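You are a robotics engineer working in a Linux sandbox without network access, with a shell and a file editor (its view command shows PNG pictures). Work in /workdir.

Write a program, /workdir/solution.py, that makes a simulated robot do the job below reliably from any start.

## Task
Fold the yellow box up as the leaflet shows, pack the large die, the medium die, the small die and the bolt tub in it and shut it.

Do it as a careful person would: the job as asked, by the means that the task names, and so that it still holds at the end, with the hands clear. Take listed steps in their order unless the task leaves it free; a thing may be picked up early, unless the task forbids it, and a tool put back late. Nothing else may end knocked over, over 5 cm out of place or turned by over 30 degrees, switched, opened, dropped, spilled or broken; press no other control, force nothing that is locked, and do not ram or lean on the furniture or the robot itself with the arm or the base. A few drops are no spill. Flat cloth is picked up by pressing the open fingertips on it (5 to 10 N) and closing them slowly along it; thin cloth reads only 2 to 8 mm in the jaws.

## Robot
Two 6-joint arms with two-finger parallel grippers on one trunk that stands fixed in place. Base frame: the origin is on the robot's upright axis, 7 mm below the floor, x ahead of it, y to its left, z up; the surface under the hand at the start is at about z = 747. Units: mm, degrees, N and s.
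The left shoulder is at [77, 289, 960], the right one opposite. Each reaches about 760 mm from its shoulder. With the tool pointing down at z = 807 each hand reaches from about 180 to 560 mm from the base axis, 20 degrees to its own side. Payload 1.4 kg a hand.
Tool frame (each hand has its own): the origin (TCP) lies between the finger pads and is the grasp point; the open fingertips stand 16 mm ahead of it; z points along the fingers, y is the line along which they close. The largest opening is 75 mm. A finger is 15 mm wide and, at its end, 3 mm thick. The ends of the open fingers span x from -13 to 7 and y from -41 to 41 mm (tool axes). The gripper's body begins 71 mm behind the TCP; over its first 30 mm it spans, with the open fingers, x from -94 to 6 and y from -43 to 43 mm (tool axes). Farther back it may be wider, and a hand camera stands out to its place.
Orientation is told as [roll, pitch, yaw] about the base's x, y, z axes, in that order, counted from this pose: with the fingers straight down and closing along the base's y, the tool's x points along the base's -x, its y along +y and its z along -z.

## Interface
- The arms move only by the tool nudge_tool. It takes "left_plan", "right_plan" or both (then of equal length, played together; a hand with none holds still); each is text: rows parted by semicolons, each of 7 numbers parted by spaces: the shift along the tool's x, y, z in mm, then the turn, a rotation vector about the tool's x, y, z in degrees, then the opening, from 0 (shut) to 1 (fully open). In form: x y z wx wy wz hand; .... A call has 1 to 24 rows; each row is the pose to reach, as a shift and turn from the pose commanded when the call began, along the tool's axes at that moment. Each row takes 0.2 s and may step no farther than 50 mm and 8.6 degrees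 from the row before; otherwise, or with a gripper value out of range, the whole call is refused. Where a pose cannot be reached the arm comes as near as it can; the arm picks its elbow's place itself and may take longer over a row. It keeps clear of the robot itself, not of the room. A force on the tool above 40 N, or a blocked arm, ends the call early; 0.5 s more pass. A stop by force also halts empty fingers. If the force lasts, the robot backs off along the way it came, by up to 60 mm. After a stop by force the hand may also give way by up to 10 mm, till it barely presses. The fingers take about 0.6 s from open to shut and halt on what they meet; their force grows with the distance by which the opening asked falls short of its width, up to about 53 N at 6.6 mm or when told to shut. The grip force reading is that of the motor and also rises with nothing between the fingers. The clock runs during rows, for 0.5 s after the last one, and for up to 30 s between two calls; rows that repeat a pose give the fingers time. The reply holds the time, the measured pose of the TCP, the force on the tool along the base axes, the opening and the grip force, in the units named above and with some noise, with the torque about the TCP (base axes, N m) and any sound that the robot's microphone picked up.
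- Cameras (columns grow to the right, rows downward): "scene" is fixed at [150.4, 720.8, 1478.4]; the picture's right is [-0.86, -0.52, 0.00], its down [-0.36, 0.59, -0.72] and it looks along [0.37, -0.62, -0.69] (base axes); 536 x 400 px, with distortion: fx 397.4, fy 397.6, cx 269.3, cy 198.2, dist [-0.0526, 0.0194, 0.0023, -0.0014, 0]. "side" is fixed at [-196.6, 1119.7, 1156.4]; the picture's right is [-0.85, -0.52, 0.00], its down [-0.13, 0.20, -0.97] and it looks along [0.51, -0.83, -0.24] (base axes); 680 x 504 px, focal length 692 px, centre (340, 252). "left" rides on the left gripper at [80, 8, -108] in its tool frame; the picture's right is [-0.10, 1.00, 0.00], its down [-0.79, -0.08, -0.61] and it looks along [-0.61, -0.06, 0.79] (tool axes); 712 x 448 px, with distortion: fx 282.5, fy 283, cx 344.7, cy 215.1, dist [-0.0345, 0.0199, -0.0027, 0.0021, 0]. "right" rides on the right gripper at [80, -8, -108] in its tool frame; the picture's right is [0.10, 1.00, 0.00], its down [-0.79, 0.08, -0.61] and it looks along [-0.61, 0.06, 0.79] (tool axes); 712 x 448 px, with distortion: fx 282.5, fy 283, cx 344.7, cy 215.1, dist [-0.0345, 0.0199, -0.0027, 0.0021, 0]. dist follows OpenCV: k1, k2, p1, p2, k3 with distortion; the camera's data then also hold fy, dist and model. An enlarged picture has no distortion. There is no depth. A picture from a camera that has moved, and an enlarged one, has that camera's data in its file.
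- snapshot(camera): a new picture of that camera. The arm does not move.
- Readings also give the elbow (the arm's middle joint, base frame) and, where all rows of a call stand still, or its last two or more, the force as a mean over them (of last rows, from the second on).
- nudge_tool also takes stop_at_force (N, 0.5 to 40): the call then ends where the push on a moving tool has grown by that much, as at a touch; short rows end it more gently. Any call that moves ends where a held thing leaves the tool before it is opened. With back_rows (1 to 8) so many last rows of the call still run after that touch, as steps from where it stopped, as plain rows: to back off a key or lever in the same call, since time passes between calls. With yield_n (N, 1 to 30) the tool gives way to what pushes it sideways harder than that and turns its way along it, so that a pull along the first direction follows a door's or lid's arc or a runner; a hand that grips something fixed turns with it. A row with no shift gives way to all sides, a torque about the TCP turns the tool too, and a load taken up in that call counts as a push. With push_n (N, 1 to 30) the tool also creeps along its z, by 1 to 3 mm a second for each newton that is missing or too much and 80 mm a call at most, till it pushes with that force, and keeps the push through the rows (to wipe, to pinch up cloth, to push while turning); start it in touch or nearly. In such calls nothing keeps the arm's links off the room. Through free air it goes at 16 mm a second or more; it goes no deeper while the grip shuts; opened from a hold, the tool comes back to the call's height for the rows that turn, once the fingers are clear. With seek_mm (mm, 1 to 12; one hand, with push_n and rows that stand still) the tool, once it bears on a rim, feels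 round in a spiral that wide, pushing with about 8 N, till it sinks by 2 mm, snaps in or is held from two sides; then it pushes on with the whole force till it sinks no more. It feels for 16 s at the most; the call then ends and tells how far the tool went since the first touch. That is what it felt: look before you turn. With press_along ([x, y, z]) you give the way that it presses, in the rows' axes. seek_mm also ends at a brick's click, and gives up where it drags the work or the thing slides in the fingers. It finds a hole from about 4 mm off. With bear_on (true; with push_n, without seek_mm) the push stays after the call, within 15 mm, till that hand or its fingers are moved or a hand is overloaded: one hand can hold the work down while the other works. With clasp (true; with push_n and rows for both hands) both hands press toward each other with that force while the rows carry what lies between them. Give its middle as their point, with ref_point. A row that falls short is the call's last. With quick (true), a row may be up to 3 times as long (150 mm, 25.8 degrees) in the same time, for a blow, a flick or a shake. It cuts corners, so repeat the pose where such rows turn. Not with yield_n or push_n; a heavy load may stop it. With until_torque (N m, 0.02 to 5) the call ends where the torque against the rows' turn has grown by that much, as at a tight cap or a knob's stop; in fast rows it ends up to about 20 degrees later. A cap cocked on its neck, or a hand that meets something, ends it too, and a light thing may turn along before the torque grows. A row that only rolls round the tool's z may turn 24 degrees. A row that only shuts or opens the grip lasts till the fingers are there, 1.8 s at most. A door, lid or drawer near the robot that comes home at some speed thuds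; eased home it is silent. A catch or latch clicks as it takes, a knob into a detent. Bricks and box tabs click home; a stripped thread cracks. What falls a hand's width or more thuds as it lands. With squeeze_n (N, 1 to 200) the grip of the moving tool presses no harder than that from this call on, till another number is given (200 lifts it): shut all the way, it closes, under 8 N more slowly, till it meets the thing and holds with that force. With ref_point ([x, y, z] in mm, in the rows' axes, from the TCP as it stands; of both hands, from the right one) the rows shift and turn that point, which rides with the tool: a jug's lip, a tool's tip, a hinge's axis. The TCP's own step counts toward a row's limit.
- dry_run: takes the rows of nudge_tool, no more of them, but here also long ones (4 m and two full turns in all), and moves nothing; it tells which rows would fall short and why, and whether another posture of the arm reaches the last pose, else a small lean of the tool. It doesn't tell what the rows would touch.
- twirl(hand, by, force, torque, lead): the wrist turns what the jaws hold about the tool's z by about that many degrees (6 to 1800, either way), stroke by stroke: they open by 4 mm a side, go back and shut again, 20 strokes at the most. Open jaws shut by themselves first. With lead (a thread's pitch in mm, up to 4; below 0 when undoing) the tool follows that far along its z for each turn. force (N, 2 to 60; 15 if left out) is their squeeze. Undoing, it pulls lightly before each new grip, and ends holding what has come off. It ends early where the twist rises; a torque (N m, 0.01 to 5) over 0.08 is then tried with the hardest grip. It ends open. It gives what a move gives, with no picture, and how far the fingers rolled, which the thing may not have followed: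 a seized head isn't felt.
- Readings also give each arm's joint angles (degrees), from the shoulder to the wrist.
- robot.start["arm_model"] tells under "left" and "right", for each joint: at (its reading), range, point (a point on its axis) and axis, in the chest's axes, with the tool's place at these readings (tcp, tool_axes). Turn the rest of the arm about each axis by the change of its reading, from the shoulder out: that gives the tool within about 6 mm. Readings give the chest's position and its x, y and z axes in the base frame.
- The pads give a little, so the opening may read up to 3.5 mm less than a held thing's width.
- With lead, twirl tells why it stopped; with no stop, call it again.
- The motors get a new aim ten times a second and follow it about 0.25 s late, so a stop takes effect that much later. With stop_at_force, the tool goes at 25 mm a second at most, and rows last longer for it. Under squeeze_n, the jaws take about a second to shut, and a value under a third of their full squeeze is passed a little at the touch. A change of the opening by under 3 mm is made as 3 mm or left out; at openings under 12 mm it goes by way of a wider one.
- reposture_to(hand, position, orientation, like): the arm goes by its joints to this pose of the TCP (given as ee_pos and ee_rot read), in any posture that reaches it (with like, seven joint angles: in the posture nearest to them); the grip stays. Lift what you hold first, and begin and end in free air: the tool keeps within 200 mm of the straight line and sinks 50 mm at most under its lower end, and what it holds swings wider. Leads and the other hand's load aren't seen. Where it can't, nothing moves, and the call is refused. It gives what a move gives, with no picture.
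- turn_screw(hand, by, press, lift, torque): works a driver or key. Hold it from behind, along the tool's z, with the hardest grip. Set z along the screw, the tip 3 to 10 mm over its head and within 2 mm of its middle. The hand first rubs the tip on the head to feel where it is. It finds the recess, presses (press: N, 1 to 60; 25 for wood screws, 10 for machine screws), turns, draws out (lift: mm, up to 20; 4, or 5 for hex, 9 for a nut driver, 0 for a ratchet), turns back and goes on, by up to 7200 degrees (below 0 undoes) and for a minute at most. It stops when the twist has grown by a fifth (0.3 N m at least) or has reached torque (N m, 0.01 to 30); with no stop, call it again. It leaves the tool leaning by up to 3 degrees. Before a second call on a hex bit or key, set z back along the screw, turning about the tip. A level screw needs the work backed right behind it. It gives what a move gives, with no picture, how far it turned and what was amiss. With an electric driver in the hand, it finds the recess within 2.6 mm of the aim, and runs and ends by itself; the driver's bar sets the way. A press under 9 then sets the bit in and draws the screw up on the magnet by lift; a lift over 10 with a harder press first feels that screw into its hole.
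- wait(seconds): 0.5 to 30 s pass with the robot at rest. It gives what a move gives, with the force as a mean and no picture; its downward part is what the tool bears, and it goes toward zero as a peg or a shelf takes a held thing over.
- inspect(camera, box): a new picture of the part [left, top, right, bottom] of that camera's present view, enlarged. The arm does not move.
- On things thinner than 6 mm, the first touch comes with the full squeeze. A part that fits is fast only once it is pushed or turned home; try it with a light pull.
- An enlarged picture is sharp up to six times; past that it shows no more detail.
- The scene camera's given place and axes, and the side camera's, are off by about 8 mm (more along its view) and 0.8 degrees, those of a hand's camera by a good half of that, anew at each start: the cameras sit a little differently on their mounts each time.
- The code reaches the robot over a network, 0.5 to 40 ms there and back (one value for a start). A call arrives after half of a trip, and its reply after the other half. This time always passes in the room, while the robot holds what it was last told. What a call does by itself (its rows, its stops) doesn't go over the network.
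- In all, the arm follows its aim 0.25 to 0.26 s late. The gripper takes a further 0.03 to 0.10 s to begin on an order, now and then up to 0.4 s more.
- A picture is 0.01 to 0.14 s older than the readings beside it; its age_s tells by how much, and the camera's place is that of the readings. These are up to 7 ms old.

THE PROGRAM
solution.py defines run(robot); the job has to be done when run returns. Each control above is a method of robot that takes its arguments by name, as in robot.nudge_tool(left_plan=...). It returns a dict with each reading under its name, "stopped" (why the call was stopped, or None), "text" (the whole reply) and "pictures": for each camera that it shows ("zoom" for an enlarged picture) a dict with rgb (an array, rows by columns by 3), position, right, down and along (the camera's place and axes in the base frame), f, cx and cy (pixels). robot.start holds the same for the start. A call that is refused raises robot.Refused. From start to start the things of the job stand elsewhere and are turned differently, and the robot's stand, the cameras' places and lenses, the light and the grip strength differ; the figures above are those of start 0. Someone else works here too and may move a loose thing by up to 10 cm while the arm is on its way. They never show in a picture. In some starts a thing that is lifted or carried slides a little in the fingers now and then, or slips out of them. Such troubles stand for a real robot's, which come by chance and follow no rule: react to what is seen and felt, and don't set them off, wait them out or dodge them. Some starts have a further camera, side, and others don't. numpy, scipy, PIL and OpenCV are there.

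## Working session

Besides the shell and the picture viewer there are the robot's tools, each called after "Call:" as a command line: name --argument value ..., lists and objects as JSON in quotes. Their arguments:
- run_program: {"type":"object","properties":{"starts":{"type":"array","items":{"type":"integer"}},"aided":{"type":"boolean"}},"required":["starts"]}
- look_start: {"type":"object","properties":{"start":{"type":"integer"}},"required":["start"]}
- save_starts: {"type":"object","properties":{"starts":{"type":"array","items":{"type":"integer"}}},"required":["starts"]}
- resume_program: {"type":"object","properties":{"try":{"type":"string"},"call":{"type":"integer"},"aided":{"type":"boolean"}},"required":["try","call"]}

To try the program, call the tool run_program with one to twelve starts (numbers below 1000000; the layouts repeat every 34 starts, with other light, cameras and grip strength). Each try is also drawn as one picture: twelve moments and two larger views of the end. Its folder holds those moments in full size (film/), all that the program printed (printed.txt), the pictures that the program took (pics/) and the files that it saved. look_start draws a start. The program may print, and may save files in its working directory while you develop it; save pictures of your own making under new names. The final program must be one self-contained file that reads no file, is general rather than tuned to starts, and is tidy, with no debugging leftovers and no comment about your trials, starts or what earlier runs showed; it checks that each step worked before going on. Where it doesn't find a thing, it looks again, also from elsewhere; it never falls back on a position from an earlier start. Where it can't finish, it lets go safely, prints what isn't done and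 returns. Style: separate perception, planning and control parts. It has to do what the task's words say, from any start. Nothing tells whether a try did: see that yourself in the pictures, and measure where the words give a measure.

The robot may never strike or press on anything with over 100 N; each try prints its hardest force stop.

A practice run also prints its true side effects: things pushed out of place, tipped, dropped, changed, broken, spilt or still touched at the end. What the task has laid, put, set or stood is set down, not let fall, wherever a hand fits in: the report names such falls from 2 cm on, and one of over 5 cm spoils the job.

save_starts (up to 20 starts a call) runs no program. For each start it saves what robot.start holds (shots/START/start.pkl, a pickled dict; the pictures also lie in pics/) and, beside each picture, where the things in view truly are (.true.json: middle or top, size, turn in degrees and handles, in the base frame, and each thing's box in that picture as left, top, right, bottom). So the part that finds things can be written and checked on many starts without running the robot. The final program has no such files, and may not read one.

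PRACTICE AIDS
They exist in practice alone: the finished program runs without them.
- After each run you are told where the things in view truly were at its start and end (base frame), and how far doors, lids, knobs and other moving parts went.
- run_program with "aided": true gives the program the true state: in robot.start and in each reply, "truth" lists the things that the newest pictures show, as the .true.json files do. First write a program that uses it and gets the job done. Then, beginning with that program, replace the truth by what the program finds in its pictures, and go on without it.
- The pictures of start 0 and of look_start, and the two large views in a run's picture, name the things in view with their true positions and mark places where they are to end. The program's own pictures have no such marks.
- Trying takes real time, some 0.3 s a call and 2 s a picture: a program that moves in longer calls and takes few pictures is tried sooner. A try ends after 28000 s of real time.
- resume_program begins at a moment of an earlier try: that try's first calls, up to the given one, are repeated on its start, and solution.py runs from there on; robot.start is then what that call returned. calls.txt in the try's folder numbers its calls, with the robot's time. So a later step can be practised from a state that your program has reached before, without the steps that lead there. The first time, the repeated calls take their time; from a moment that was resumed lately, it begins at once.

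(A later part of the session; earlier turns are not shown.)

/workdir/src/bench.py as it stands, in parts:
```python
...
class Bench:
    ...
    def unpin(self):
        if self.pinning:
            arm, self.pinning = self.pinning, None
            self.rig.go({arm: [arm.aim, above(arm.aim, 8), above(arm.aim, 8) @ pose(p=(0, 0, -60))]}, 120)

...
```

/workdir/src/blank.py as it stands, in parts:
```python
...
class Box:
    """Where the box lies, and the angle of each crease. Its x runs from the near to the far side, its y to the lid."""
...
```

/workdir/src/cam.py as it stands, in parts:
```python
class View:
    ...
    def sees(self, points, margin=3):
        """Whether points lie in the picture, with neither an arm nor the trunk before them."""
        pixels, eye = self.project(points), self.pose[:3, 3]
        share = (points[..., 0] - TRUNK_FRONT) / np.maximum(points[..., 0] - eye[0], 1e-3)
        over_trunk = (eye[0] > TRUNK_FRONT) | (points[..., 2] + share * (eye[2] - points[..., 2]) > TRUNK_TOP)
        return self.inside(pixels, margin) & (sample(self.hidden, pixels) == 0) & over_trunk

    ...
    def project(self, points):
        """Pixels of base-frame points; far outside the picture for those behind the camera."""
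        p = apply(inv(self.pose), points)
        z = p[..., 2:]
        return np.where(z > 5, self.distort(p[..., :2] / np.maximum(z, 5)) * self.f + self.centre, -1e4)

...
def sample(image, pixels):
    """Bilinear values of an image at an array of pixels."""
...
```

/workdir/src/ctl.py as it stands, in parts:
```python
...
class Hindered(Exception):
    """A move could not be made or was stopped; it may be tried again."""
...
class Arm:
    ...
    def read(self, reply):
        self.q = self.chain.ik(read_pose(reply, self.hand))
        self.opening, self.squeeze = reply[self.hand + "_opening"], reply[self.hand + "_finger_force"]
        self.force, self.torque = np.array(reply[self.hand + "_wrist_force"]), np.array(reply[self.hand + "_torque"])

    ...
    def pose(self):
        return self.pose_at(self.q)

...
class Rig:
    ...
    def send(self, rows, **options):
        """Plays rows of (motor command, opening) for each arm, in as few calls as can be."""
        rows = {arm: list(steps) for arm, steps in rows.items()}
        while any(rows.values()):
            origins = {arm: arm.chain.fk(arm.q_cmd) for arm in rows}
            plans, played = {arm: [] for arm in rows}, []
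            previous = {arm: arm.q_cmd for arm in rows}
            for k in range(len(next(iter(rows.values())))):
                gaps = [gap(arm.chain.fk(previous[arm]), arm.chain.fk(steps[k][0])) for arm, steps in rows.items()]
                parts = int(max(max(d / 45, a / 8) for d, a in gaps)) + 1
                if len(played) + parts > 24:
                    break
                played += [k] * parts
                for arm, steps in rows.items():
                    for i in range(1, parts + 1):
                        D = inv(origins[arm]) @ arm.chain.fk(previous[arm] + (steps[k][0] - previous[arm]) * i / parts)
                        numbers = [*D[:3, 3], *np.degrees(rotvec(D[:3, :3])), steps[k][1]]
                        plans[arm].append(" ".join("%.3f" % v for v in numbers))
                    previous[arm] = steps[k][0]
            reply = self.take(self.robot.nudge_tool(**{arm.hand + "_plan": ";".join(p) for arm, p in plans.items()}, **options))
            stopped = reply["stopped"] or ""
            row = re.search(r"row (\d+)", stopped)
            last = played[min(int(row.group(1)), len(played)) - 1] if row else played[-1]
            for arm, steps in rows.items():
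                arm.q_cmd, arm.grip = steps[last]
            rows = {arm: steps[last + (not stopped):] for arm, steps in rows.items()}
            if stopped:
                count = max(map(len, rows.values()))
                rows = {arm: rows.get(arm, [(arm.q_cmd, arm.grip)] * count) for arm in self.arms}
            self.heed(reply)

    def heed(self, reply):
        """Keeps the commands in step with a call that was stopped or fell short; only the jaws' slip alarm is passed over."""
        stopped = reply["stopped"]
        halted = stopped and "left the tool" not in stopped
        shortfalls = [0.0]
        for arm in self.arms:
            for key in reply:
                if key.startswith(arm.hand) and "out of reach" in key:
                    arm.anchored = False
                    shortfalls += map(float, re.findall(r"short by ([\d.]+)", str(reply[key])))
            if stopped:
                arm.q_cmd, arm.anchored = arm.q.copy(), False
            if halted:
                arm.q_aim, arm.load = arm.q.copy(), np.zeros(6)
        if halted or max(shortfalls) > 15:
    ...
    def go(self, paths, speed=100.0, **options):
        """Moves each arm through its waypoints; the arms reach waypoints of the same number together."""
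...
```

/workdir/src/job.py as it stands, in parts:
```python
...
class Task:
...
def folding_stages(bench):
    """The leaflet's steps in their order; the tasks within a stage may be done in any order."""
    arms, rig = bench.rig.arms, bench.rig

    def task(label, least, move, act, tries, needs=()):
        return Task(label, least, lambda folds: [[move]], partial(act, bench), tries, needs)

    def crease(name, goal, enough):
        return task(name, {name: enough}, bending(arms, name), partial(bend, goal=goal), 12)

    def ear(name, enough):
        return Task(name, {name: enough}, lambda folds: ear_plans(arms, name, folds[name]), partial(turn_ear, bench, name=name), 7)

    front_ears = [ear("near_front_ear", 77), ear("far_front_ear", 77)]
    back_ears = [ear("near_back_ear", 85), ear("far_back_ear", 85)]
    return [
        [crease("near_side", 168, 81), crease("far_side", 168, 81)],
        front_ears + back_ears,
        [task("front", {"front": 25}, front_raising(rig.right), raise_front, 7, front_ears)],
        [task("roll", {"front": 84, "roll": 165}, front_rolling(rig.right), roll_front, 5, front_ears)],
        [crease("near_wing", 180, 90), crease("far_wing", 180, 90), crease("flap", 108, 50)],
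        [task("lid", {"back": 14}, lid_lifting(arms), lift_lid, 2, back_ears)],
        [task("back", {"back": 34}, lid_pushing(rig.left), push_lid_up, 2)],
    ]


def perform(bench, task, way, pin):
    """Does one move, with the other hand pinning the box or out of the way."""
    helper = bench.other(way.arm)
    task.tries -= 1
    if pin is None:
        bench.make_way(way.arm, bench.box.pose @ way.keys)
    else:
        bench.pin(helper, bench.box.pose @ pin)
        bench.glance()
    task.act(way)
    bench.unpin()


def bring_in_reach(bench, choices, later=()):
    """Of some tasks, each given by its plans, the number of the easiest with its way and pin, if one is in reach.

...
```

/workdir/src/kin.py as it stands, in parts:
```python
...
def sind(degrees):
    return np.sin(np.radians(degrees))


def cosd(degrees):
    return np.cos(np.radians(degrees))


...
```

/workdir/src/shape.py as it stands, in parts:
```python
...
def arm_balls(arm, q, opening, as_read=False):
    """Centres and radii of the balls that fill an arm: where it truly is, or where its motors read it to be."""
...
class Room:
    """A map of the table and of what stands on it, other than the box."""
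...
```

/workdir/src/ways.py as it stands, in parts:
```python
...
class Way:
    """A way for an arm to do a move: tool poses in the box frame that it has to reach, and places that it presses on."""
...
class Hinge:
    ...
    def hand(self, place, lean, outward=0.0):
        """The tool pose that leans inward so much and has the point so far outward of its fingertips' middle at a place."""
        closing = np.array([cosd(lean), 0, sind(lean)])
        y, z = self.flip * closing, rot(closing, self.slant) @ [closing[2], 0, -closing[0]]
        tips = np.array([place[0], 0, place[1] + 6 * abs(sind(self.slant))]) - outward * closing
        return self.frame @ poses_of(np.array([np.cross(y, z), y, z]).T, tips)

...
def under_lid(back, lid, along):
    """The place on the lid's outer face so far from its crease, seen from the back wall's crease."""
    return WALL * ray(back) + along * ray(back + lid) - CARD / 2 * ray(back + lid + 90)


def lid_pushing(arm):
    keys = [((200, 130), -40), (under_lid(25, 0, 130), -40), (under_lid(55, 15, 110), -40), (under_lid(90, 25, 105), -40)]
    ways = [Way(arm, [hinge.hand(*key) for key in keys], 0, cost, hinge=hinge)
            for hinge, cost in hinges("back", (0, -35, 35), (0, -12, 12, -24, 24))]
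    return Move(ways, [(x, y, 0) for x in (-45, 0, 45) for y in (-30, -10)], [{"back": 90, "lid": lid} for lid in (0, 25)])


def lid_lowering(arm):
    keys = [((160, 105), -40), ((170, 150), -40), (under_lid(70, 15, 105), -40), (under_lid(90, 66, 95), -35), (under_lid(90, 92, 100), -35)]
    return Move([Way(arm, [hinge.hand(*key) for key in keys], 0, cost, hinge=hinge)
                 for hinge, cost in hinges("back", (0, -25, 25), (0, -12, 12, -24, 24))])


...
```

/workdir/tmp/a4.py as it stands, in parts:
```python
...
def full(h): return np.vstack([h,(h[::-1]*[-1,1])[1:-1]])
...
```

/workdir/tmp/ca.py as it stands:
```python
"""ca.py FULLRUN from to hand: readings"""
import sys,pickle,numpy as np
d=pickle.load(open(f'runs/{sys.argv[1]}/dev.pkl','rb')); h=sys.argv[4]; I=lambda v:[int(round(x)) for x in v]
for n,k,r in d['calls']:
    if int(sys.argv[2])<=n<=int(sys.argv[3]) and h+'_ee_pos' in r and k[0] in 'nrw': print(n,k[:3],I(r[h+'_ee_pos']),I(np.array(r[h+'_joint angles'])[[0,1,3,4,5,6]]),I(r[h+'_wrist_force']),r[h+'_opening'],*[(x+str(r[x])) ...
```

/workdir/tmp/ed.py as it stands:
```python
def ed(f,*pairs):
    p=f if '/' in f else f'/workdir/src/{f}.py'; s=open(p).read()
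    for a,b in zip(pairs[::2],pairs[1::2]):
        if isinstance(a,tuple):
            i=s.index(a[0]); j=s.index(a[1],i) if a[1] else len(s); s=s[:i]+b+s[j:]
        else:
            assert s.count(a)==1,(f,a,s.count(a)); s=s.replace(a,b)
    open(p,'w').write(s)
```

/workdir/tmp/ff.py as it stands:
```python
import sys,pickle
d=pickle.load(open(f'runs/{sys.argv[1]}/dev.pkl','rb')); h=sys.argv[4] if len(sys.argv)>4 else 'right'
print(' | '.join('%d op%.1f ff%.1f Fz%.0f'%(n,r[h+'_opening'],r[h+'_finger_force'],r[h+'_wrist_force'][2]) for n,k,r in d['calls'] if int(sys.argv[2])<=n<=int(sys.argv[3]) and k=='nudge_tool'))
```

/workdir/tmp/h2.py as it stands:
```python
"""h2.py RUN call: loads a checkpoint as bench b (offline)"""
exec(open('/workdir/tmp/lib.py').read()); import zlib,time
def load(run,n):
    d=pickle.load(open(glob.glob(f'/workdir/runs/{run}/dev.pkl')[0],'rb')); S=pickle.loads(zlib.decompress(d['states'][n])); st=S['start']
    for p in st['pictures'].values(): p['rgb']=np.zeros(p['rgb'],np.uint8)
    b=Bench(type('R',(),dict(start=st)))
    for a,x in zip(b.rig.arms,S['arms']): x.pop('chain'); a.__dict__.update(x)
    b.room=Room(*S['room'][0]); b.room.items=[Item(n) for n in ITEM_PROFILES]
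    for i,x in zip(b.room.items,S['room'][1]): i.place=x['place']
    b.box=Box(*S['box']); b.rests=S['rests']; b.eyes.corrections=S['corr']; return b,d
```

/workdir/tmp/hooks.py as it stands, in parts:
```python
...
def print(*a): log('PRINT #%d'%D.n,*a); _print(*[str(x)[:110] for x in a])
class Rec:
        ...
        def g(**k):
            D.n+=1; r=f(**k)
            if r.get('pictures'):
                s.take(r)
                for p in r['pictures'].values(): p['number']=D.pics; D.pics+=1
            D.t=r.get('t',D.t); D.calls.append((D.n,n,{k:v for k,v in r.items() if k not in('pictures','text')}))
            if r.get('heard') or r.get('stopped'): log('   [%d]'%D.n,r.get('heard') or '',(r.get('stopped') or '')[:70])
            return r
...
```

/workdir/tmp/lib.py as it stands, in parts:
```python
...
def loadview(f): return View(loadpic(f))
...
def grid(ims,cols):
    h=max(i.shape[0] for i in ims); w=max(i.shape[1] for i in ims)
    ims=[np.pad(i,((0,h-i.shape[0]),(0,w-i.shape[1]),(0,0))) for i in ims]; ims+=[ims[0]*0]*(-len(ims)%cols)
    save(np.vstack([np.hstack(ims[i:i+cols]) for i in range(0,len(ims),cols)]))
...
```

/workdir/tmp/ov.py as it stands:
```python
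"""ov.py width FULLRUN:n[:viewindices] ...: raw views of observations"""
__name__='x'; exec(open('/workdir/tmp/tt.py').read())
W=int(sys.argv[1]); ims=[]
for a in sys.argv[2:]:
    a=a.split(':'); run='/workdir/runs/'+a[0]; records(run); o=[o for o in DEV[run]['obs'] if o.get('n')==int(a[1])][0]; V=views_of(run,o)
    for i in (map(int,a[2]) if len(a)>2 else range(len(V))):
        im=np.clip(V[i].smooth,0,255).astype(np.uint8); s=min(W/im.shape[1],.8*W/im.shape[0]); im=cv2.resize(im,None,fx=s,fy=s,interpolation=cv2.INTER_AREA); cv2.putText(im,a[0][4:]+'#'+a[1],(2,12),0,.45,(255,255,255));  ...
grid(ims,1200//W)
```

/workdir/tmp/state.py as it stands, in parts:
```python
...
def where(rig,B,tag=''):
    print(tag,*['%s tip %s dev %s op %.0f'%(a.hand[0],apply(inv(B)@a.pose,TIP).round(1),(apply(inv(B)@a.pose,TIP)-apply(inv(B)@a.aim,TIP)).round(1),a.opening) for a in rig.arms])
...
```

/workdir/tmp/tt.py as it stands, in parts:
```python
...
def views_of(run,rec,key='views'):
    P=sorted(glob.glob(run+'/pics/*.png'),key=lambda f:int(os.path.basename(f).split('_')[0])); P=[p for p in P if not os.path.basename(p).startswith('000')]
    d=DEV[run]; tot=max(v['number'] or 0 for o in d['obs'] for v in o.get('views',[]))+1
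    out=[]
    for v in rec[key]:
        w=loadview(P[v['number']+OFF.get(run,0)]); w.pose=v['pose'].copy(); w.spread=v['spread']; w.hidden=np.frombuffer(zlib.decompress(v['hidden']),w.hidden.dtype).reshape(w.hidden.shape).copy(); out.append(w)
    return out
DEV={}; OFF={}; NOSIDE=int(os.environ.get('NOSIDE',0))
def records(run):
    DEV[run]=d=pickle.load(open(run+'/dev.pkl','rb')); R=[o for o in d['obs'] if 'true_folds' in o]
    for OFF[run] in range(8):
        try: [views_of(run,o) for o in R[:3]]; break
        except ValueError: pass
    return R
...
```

View /workdir/tmp/m.png

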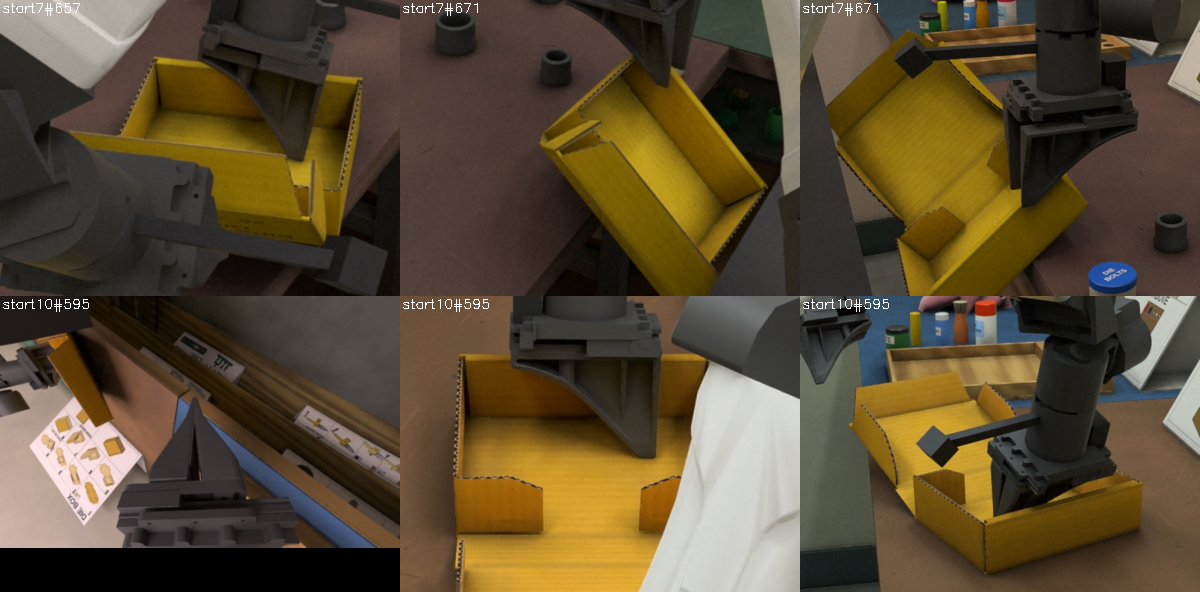

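```bash
cd /workdir && python3 - <<'EOF'
import pickle,glob
seen=0
for f in sorted(glob.glob('runs/1[01]*/dev.pkl')):
    d=pickle.load(open(f,'rb'))
    for n,k,r in d['calls']:
        for x in r:
            if 'out of reach' in x:
                h=x.split()[0]; print(f[5:16],n,h[0],[round(v) for v in r[h+'_ee_pos']],str(r[x])[:260 if '119_start10' in f else 90])
EOF
cat src/table.py; grep -n "def best_berth" -A34 src/ways.py
```

```text
103_start10 302 r [316, -6, 756] row 8 (row 8: the arm would meet the robot's body; short by 12.0 mm and 2.0 degrees)
103_start10 309 r [264, -62, 760] row 3 (row 3: the arm would meet the robot's body; short by 5.0 mm and 0.0 degrees)
103_start10 320 r [313, -9, 755] row 8 (row 8: the arm would meet the robot's body; short by 16.0 mm and 3.0 degrees)
103_start10 327 r [264, -64, 762] row 3 (row 3: the arm would meet the robot's body; short by 4.0 mm and 0.0 degrees)
103_start10 338 r [310, -11, 758] row 8 (row 8: the arm would meet the robot's body; short by 24.0 mm and 5.0 degrees)
103_start10 345 r [262, -65, 764] row 3 (row 3: the arm would meet the robot's body; short by 3.0 mm and 0.0 degrees)
119_start10 589 l [259, 368, 794] row 4 (row 4: the arm would meet the robot's body; short by 10.0 mm and 0.0 degrees)
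119_start10 590 l [262, 352, 791] row 2 (row 2: the arm would meet the robot's body; short by 13.0 mm and 2.0 degrees)
119_start10 604 l [256, 368, 794] row 4 (row 4: the arm would meet the robot's body; short by 11.0 mm and 1.0 degrees)
119_start10 607 l [237, 348, 784] row 8 (row 8: the arm would meet the robot's body; short by 4.0 mm and 0.0 degrees)
119_start10 612 l [235, 348, 784] row 1 (row 1: the arm would meet the robot's body; short by 42.0 mm and 2.0 degrees)
LEAFLET_HEIGHT, CLUTTER_HEIGHT = 300.0, 45.0


def tint(colours):
    """Two hue measures and the brightness of colours, each in units of what a table top varies by."""
    logs = np.log(colours + 6)
    return np.stack([logs[..., 0] - logs[..., 1], logs[..., 1] - logs[..., 2], logs.mean(-1)], -1) / [0.035, 0.045, 0.25]


def table_tint(view, box):
    """The commonest tint round the box, or None if the view shows too little of that."""
    cells = np.dstack([Room.CELLS, np.full(Room.CELLS.shape[:2], box.pose[2, 3])])[::2, ::2].reshape(-1, 3)
    away = cKDTree(box.points()[::3, :2]).query(cells[:, :2], distance_upper_bound=130)[0]
    colours = sample(view.smooth, view.project(cells[(away > 15) & (away < 120) & view.sees(cells)]))
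    tints = tint(colours[(yellowness(colours) < 45) & (colours[:, 0] > 1.12 * colours[:, 2]) & (colours[:, 2] < 165)])
    if len(tints) < 30:
        return None
    alike = np.linalg.norm(tints[:, None] - tints, axis=-1) < 2
    return tints[alike[alike.sum(1).argmax()]].mean(0)


def disc(radius):
    size = 2 * int(radius / Room.CELL) + 1
    return cv2.getStructuringElement(cv2.MORPH_ELLIPSE, (size, size))


def morphed(mask, operation, radius):
    return cv2.morphologyEx(mask.astype(np.uint8), operation, disc(radius)) > 0


def hull_of(mask):
    hull = np.zeros(mask.shape, np.uint8)
    if mask.any():
        cv2.fillConvexPoly(hull, cv2.convexHull(np.argwhere(mask)[:, ::-1].astype(np.int32)), 1)
    return hull > 0


def map_room(views, box):
    """Maps the table round the flat blank. What shows pale is a leaflet, and past the table's sides clutter may stand."""
    level = box.pose[2, 3]
    cells = np.dstack([Room.CELLS, np.full(Room.CELLS.shape[:2], level)])
    blank = cKDTree(box.points()[:, :2]).query(Room.CELLS, distance_upper_bound=30)[0]
    bare, pale, other = (np.zeros(blank.shape, int) for _ in range(3))
    for view in views:
        usual = table_tint(view, box)
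        if usual is None:
            continue
        colours, seen = sample(view.smooth, view.project(cells)), view.sees(cells)
        unlike = cv2.blur(tint(colours) - usual, (2, 2))
        like = morphed(seen & (np.linalg.norm(unlike, axis=-1) < 2.8), cv2.MORPH_OPEN, 7)
        bare += like
        pale += morphed(seen & (unlike[..., 2] > 1.8) & (colours.min(-1) > 0.68 * colours.max(-1)), cv2.MORPH_OPEN, 7)
        other += seen & ~like
    labels = cv2.connectedComponents(((bare > 0) | (blank < 12)).astype(np.uint8), connectivity=4)[1]
    bare = (bare > 0) & (labels == labels[np.unravel_index(blank.argmin(), blank.shape)]) & (3 * bare >= other)
    table = hull_of(morphed(bare, cv2.MORPH_OPEN, 13) | (np.linalg.norm(Room.CELLS - box.pose[:2, 3], axis=-1) < 60))
    sheets = morphed(morphed(pale > 0, cv2.MORPH_CLOSE, 50) & ~bare & (blank > 8), cv2.MORPH_OPEN, 32)
    fixtures = np.minimum(3 * Room.CELL * distance_transform_edt(sheets), LEAFLET_HEIGHT)
    clutter = ~morphed(table, cv2.MORPH_DILATE, 30) & (blank > 25) & (apply(inv(box.pose), cells)[..., 1] > 250)
    return Room(level, table, np.maximum(fixtures, clutter * CLUTTER_HEIGHT))
281:def best_berth(room, box, arms, open_tasks, later_tasks, limit):
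282-    """Where to take the box so that an open task, and as many others as can be, are in reach: pose and way, or None."""
283-    carry = carrying(arms, box)
284-    poses = berths(room, box, carry.ways[0].grips)
285-    estimates = Estimates(room, poses)
286-    carries = estimates.of_move(carry)
287-    carries = carries + carries[:, :1]
288-    now = np.array([estimates.of_task(plans) for plans in open_tasks])
289-    total = carries.min(0) / 2 + 2 * np.minimum(now, limit + 3).sum(0) + np.linalg.norm(poses[:, :3, 3] - box.pose[:3, 3], axis=1) / 200
290-    total += sum(np.minimum(estimates.of_task(plans), limit + 3) for plans in later_tasks) / 2
291-    total[(now.min(0) > 0.7 * limit) | (carries.min(0) > 2 * limit)] = np.inf
292-    for _ in range(40):
293-        k = total.argmin()
294-        if np.isinf(total[k]):
295-            return None
296-        if any(best_start(room, box.moved(poses[k]), open_tasks[j], arms)[2] < 0.8 * limit for j in np.argsort(now[:, k])[:2]):
297-            return carry.ways[carries[:, k].argmin()], poses[k]
298-        total[np.linalg.norm(poses[:, :3, 3] - poses[k, :3, 3], axis=1) + 1.5 * np.abs(yaw_of(poses) - yaw_of(poses[k])) < 32] = np.inf
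299-    return None
300-
301-
302-def item_in_the_way(room, box, arms, open_tasks, limit):
303-    """The item nearest to the box of the fewest that have to go for an open task to come in reach, or None."""
304-    items = sorted(room.items, key=lambda item: np.linalg.norm(box.points() - item.place, axis=1).min())
305-    cleared = copy(room)
306-    for gone in [[item] for item in items] + [items[:2], items[:3]]:
307-        cleared.items = [item for item in items if item not in gone]
308-        if best_berth(cleared, box, arms, open_tasks, [], limit):
309-            return gone[0]
310-    return None
311-
312-
313-GRIP_TILTS = np.arange(-50, 51, 10)
314-GRIP_ATTITUDES = np.array([[rot("z", heading) @ rot("y", tilt) @ TOOL_DOWN for heading in range(0, 360, 10)] for tilt in GRIP_TILTS])
315-GRIP_POINT, GRIP_HEIGHT, GRIP_ROOM, OVER_WALL = np.array([-2.0, 0.0, 6.0]), 19.0, 26.0, 56.0
```

```bash
cd /workdir && sed -n 255,280p src/ways.py; cat > tmp/rm.py <<'EOF'
"""rm.py RUN...: room maps"""
exec(open('/workdir/tmp/h2.py').read()); ims=[]
for r in sorted(sum((glob.glob('/workdir/runs/'+a+'*') for a in sys.argv[1:]),[])):
    d=pickle.load(open(r+'/dev.pkl','rb'))
    if not d['states']: continue
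    b,_=load(r.split('/')[-1],min(d['states'])); v=loadview(r+'/pics/000_scene.png'); v.pose=b.eyes.corrections['scene']@v.pose
    cells=np.dstack([Room.CELLS,np.full(Room.CELLS.shape[:2],b.room.level)]); im=np.clip(sample(v.smooth,v.project(cells))*1.5*v.sees(cells)[...,None],0,255).astype(np.uint8)
    im[(b.room.inset>0)&(b.room.inset<7)]=(0,255,0); f=b.room.field[...,0]; im[(f>0)&(f<6)]=(255,0,0); ims.append(cv2.resize(im[::-1,::-1],None,fx=1.15,fy=1.15))
grid(ims,4)
EOF
python3 tmp/rm.py 119; python3 - <<'EOF'
exec(open('/workdir/tmp/h2.py').read())
for run,ck,ns,h in (('119_start10',580,(588,589,590,607,612),'left'),):
    b,d=load(run,ck); a=getattr(b.rig,h)
    for n,k,r in d['calls']:
        if n in ns:
            a.read(r); c,rad=arm_balls(a,a.q,a.opening,True); g=np.maximum(c[:,0]-183,c[:,2]-858)-rad; i=np.argsort(g)[:2]; j=(c[:,0]-rad)[:-8].argmin(); print(n,[(int(len(c)-x),c[x].round().tolist(),round(g[x])) for x in i],len(c)-j,c[j].round(),rad[j])
EOF
```

```text
def best_start(room, box, plans, arms):
    """Of the plans for a task, the way and the pin for the first move of the cheapest, and that plan's cost."""
    estimates, best = Estimates(room, box.pose[None]), (None, None, np.inf)
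    for rough, k in sorted((estimates.of_task([plan])[0], k) for k, plan in enumerate(plans)):
        if rough < min(best[2] - 1, 100):
            found = [best_way(room, box, move, arms) for move in plans[k]]
            best = min(best, (*found[0][:2], sum(cost + 0.5 for _, _, cost in found)), key=lambda option: option[2])
    return best


def berths(room, box, turning):
    """Poses to which the box can be slid past the things on the table, and where the table bears it."""
    yaws = np.arange(-40, 61, 10) if turning else [yaw_of(box.pose)]
    start = np.array([*box.pose[:3, 3], yaw_of(box.pose)])
    ends = np.array(list(product(range(310, 540, 15 if turning else 10), range(-60, 330, 20), [start[2]], yaws)))
    body = apply(inv(box.pose), box.points())[::7]
    bearing = np.array([(0, 0, 0), (0, -60, 0), (30, 170, 0), (70, body[:, 1].min(), 0), (60, body[:, 1].max(), 0)])
    gap_now, support_now = room.distance(apply(box.pose, body)).min(), room.support(apply(box.pose, bearing))
    for share in (1, 0.75, 0.5, 0.25):
        poses = np.array([level_pose(*place) for place in start + share * (ends - start)]).reshape(-1, 4, 4)
        free = room.distance(placed(poses, body)).min(1) >= min(16, gap_now - 3 + 12 * share)
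        ends = ends[free & (room.support(placed(poses, bearing)) >= np.minimum([58, 30, 20, 0, 0], support_now - 6)).all(1)]
    return np.array([level_pose(*place) for place in [start, *ends]])


588 [(24, [234.0, 436.0, 865.0], 38), (16, [149.0, 417.0, 915.0], 40)] 16 [149. 417. 915.] 17.0
589 [(16, [153.0, 412.0, 882.0], 7), (17, [181.0, 421.0, 891.0], 25)] 16 [153. 412. 882.] 17.0
590 [(16, [158.0, 398.0, 880.0], 5), (18, [210.0, 416.0, 888.0], 22)] 16 [158. 398. 880.] 17.0
607 [(16, [141.0, 402.0, 877.0], 2), (18, [194.0, 419.0, 881.0], 15)] 16 [141. 402. 877.] 17.0
612 [(16, [139.0, 403.0, 877.0], 2), (18, [192.0, 419.0, 880.0], 14)] 16 [139. 403. 877.] 17.0
```

View /workdir/tmp/m.png

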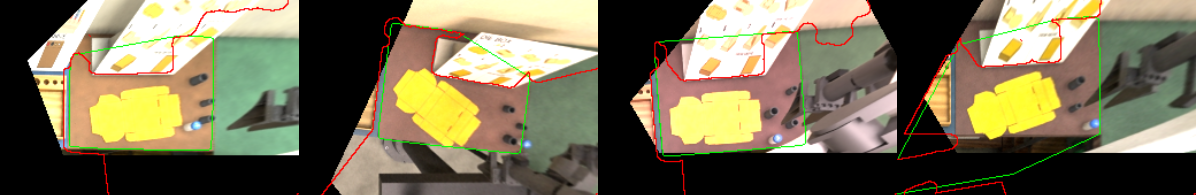

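```bash
cd /workdir && cat > tmp/e.py <<'EOF'
exec(open('tmp/ed.py').read())
ed('table','''def map_room(''','''def within_edge(evidence, middle, heading):
    """The cells on this side of the table's edge that lies about so from its middle: where the evidence for table drops most."""
    best = (-np.inf, None)
    for angle in heading + np.arange(-24, 25):
        bins = np.clip((Room.CELLS - middle) @ [cosd(angle), sind(angle)] / Room.CELL, 0, 150).astype(int)
        drops = np.convolve(np.bincount(bins.ravel(), evidence.ravel(), 151)[1:-1], [-1, -2, -3, -4, 4, 3, 2, 1], "valid")
        best = max(best, (drops.max(), bins < drops.argmax() + 5), key=lambda edge: edge[0])
    return best[1]


def map_room(''',
'''    fixtures = np.minimum(''','''    evidence = np.where(bare, 1.0, -1.0 * (other > 0)) * (blank > 8) * ~sheets
    for heading in (180, -90):
        table &= within_edge(evidence, box.pose[:2, 3], heading)
    fixtures = np.minimum(''')
ed('ctl', ('''            stopped = reply["stopped"] or ""''','''    def go('''),
'''            stopped = reply["stopped"] or ""
            short = " ".join(f"{key} {value}" for key, value in reply.items() if "out of reach" in key)
            row = re.search(r"row (\\d+)", stopped or short)
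            last = played[min(int(row.group(1)), len(played)) - 1] if row else played[-1]
            for arm, steps in rows.items():
                arm.q_cmd, arm.grip = ([(arm.q_cmd, arm.grip)] + steps)[last + (not short)]
            rows = {arm: steps[last + (not stopped):] for arm, steps in rows.items()}
            if stopped or short:
                self.heed(stopped, short)
                count = max(map(len, rows.values()))
                rows = {arm: rows.get(arm, [held[arm]] * count) for arm in self.arms}

    def heed(self, stopped, short):
        """Keeps the commands in step with a call that was stopped or fell short; only the jaws' slip alarm is passed over."""
        halted = short or "left the tool" not in stopped
        for arm in self.arms:
            arm.anchored = False
            if stopped:
                arm.q_cmd = arm.q.copy()
            if halted:
                arm.q_aim, arm.load = arm.q.copy(), np.zeros(6)
        if halted:
            raise Hindered(stopped or short)

''','''        rows = {arm: list(steps) for arm, steps in rows.items()}
''','''        held = {arm: (arm.q_cmd, arm.grip) for arm in self.arms}
''')
ed('ways','''def lid_pushing(arm):
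    keys = [((200, 130), -40), (under_lid(25, 0, 130), -40), (under_lid(55, 15, 110), -40), (under_lid(90, 25, 105), -40)]
    ways = [Way(arm, [hinge.hand(*key) for key in keys], 0, cost, hinge=hinge)''','''def lid_pushing(arm):
    keys = [(215, 95), (205, 38), under_lid(16, 0, 108), under_lid(55, 15, 110), under_lid(90, 25, 105)]
    ways = [Way(arm, [hinge.hand(key, -40) for key in keys], 0, cost, hinge=hinge)''','((160, 105), -40), ((170, 150), -40)','((175, 85), -40), ((185, 140), -40)')
ed('job','lift_lid, 2, back_ears','lift_lid, 4, back_ears','push_lid_up, 2)','push_lid_up, 4)',
'''    task.act(way)
    bench.unpin()''','''    try:
        task.act(way)
    except Hindered:
        way.cost += 3
        raise
    bench.unpin()''')
EOF
python3 tmp/e.py; cat > tmp/rm.py <<'EOF'
"""rm.py RUN...: room maps, recomputed"""
__name__='x'; exec(open('/workdir/tmp/tt.py').read()); ims=[]
for r in sorted(sum((glob.glob('/workdir/runs/'+a+'*') for a in sys.argv[1:]),[])):
    records(r); o=[o for o in DEV[r]['obs'] if 'survey' in o][-1]; V=views_of(r,o,'survey'); room=map_room(V,Box(o['pose'])); v=[v for v in V if v.width==536][0]
    cells=np.dstack([Room.CELLS,np.full(Room.CELLS.shape[:2],room.level)]); im=np.clip(sample(v.smooth,v.project(cells))*1.5*v.sees(cells)[...,None],0,255).astype(np.uint8)
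    im[(room.inset>0)&(room.inset<7)]=(0,255,0); f=room.field[...,0]; im[(f>0)&(f<6)]=(255,0,0); ims.append(cv2.resize(im[::-1,::-1],None,fx=1.15,fy=1.15))
grid(ims,4)
EOF
python3 tmp/rm.py 119; for s in 2 26; do python3 tmp/lg.py 119_start$s | sed -n "/^== 119_start$s /,/^END/p" | cut -c1-170 | grep -v "find#\|examined" | sed 's/tip \[[^]]*\] //' | sed -n '/front r:/,$p' | head -24; done
```

```text
#448 front r:
   settle#454 l [7.3, 7.1, 2.3] 34,27
#469 roll r:
   rolling#480 dev [-2.   4.7 17.4] op 41.2 front=92 top=32 inner=73 ns=83 nfe=100 fs=83 ffe=100 48,62
#486 roll r:
   rolling#500 dev [ -1.6   3.9 -23.4] op 41.8 front=88 top=40 inner=95 ns=85 fs=85
   pinched#505 dev [ -2.   -8.7 -10.9] op 9.0 front=91 top=58 inner=122 ns=88 fs=88
   pinched#510 dev [-1.5 -8.4 -8.8] op 9.1 front=90 top=64 inner=116 fs=88
   [512]  stopped in row 3 (right hand): the force on the tool passed its limit 
PRINT #512 Trying again: stopped in row 3 (right hand): the force on the tool passed its limit at 40 N (the readings are from after the stop); the commanded pose is now t
#538 roll r:
   rolling#550 dev [-3.2  4.  -0.3] op 38.5 front=90 top=31 inner=101 fs=84
   pinched#556 dev [-2.3 -2.2 -8.1] op 8.7 front=90 top=64 inner=115 fs=88
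   pinched#561 dev [-2.9 -3.  -7.2] op 8.8 front=90 top=66 inner=113 fs=88
   pinched#566 dev [-2.4 -3.4 -7.3] op 8.8 front=90 top=68 inner=112 fs=88
   pinched#571 dev [-2.6 -3.2 -7.7] op 8.8 front=90 top=70 inner=110 fs=88
   pinched#576 dev [-2.6 -3.8 -7.7] op 8.8 front=90 top=71 inner=109 fs=88 43,112 [#582 front=52(seen 43)]
#583 roll r:  [#593 front=52(seen 44)]
   rolling#597 dev [-2.4  3.9  1.9] op 37.6 front=91 top=32 inner=98 nfe=92 fs=84 ffe=92
   pinched#602 dev [-3.1 -1.8 -5. ] op 8.8 front=90 top=69 inner=111 fs=88
   pinched#607 dev [-3.6 -2.9 -6.9] op 8.8 front=90 top=72 inner=108 fs=88
   pinched#612 dev [-2.6 -3.6 -6.4] op 8.8 front=90 top=73 inner=107 fs=88
   pinched#617 dev [-2.3 -3.7 -7.1] op 8.8 front=90 top=73 inner=107 fs=88
   pinched#622 dev [-1.9 -4.3 -7.1] op 9.0 front=90 top=74 inner=106 fs=88 48,117 [#628 top=42(seen 56) inner=70(seen 61)]
#394 front r:
   settle#401 l [5.8, 5.5, 6.3, 2.9] -1,2
#416 front r: 39,20
#434 carry l to (385,120,0)
#448 roll r:
   rolling#461 dev [-0.7  7.1 19.1] op 42.2 front=92 top=54 inner=37 ns=84 nfe=115 fs=84 ffe=114 51,45
#467 roll r:
   rolling#480 dev [ -2.    5.5 -25.1] op 41.8 front=86 top=52 inner=80 ns=86 fs=86
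   pinched#485 dev [ -3.2  -1.2 -12.9] op 8.6 front=91 top=58 inner=121 fs=89
   pinched#490 dev [ -2.2  -2.7 -12.9] op 8.7 front=91 top=59 inner=120 fs=89
   pinched#495 dev [ -1.3  -3.1 -13.2] op 8.7 front=91 top=59 inner=120 fs=88
   pinched#500 dev [ -0.5  -4.5 -11.8] op 8.7 front=90 top=64 inner=116 fs=88
   pinched#505 dev [ -0.4  -4.4 -13.1] op 8.7 front=90 top=60 inner=119 ns=88 fs=88 32,24 [#511 moved 6/2 front=52(seen 32) top=35(seen 17) inner=
#520 roll r:  [#529 ffe=81(seen 90)]
   rolling#533 dev [-3.3  4.  -5.4] op 38.0 front=89 inner=103 ns=84
   pinched#538 dev [ -5.6  -2.6 -12.9] op 8.7 front=90 top=62 inner=118 ns=88 fs=88
   pinched#543 dev [ -3.5  -3.4 -11.9] op 8.7 front=90 top=65 inner=115 fs=88
   pinched#548 dev [ -2.9  -4.3 -12.7] op 8.7 front=90 top=66 inner=114 fs=88
   pinched#553 dev [ -1.5  -4.5 -12. ] op 8.9 front=90 top=67 inner=113 fs=88
   pinched#558 dev [ -1.9  -4.9 -12. ] op 8.9 front=90 top=68 inner=112 fs=88 50,110 [#564 moved 5/2 ffe=81(seen 90)]
#565 roll r:  [#571 ffe=81(seen 90)]
   rolling#578 dev [-3.   4.8 -2.5] op 38.0 front=90 top=33 inner=99 ns=84
   pinched#585 dev [ -4.2  -2.3 -12. ] op 8.9 front=90 top=66 inner=114 fs=88
   [587]  stopped in row 5 (right hand): the force on the tool passed its limit 
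```

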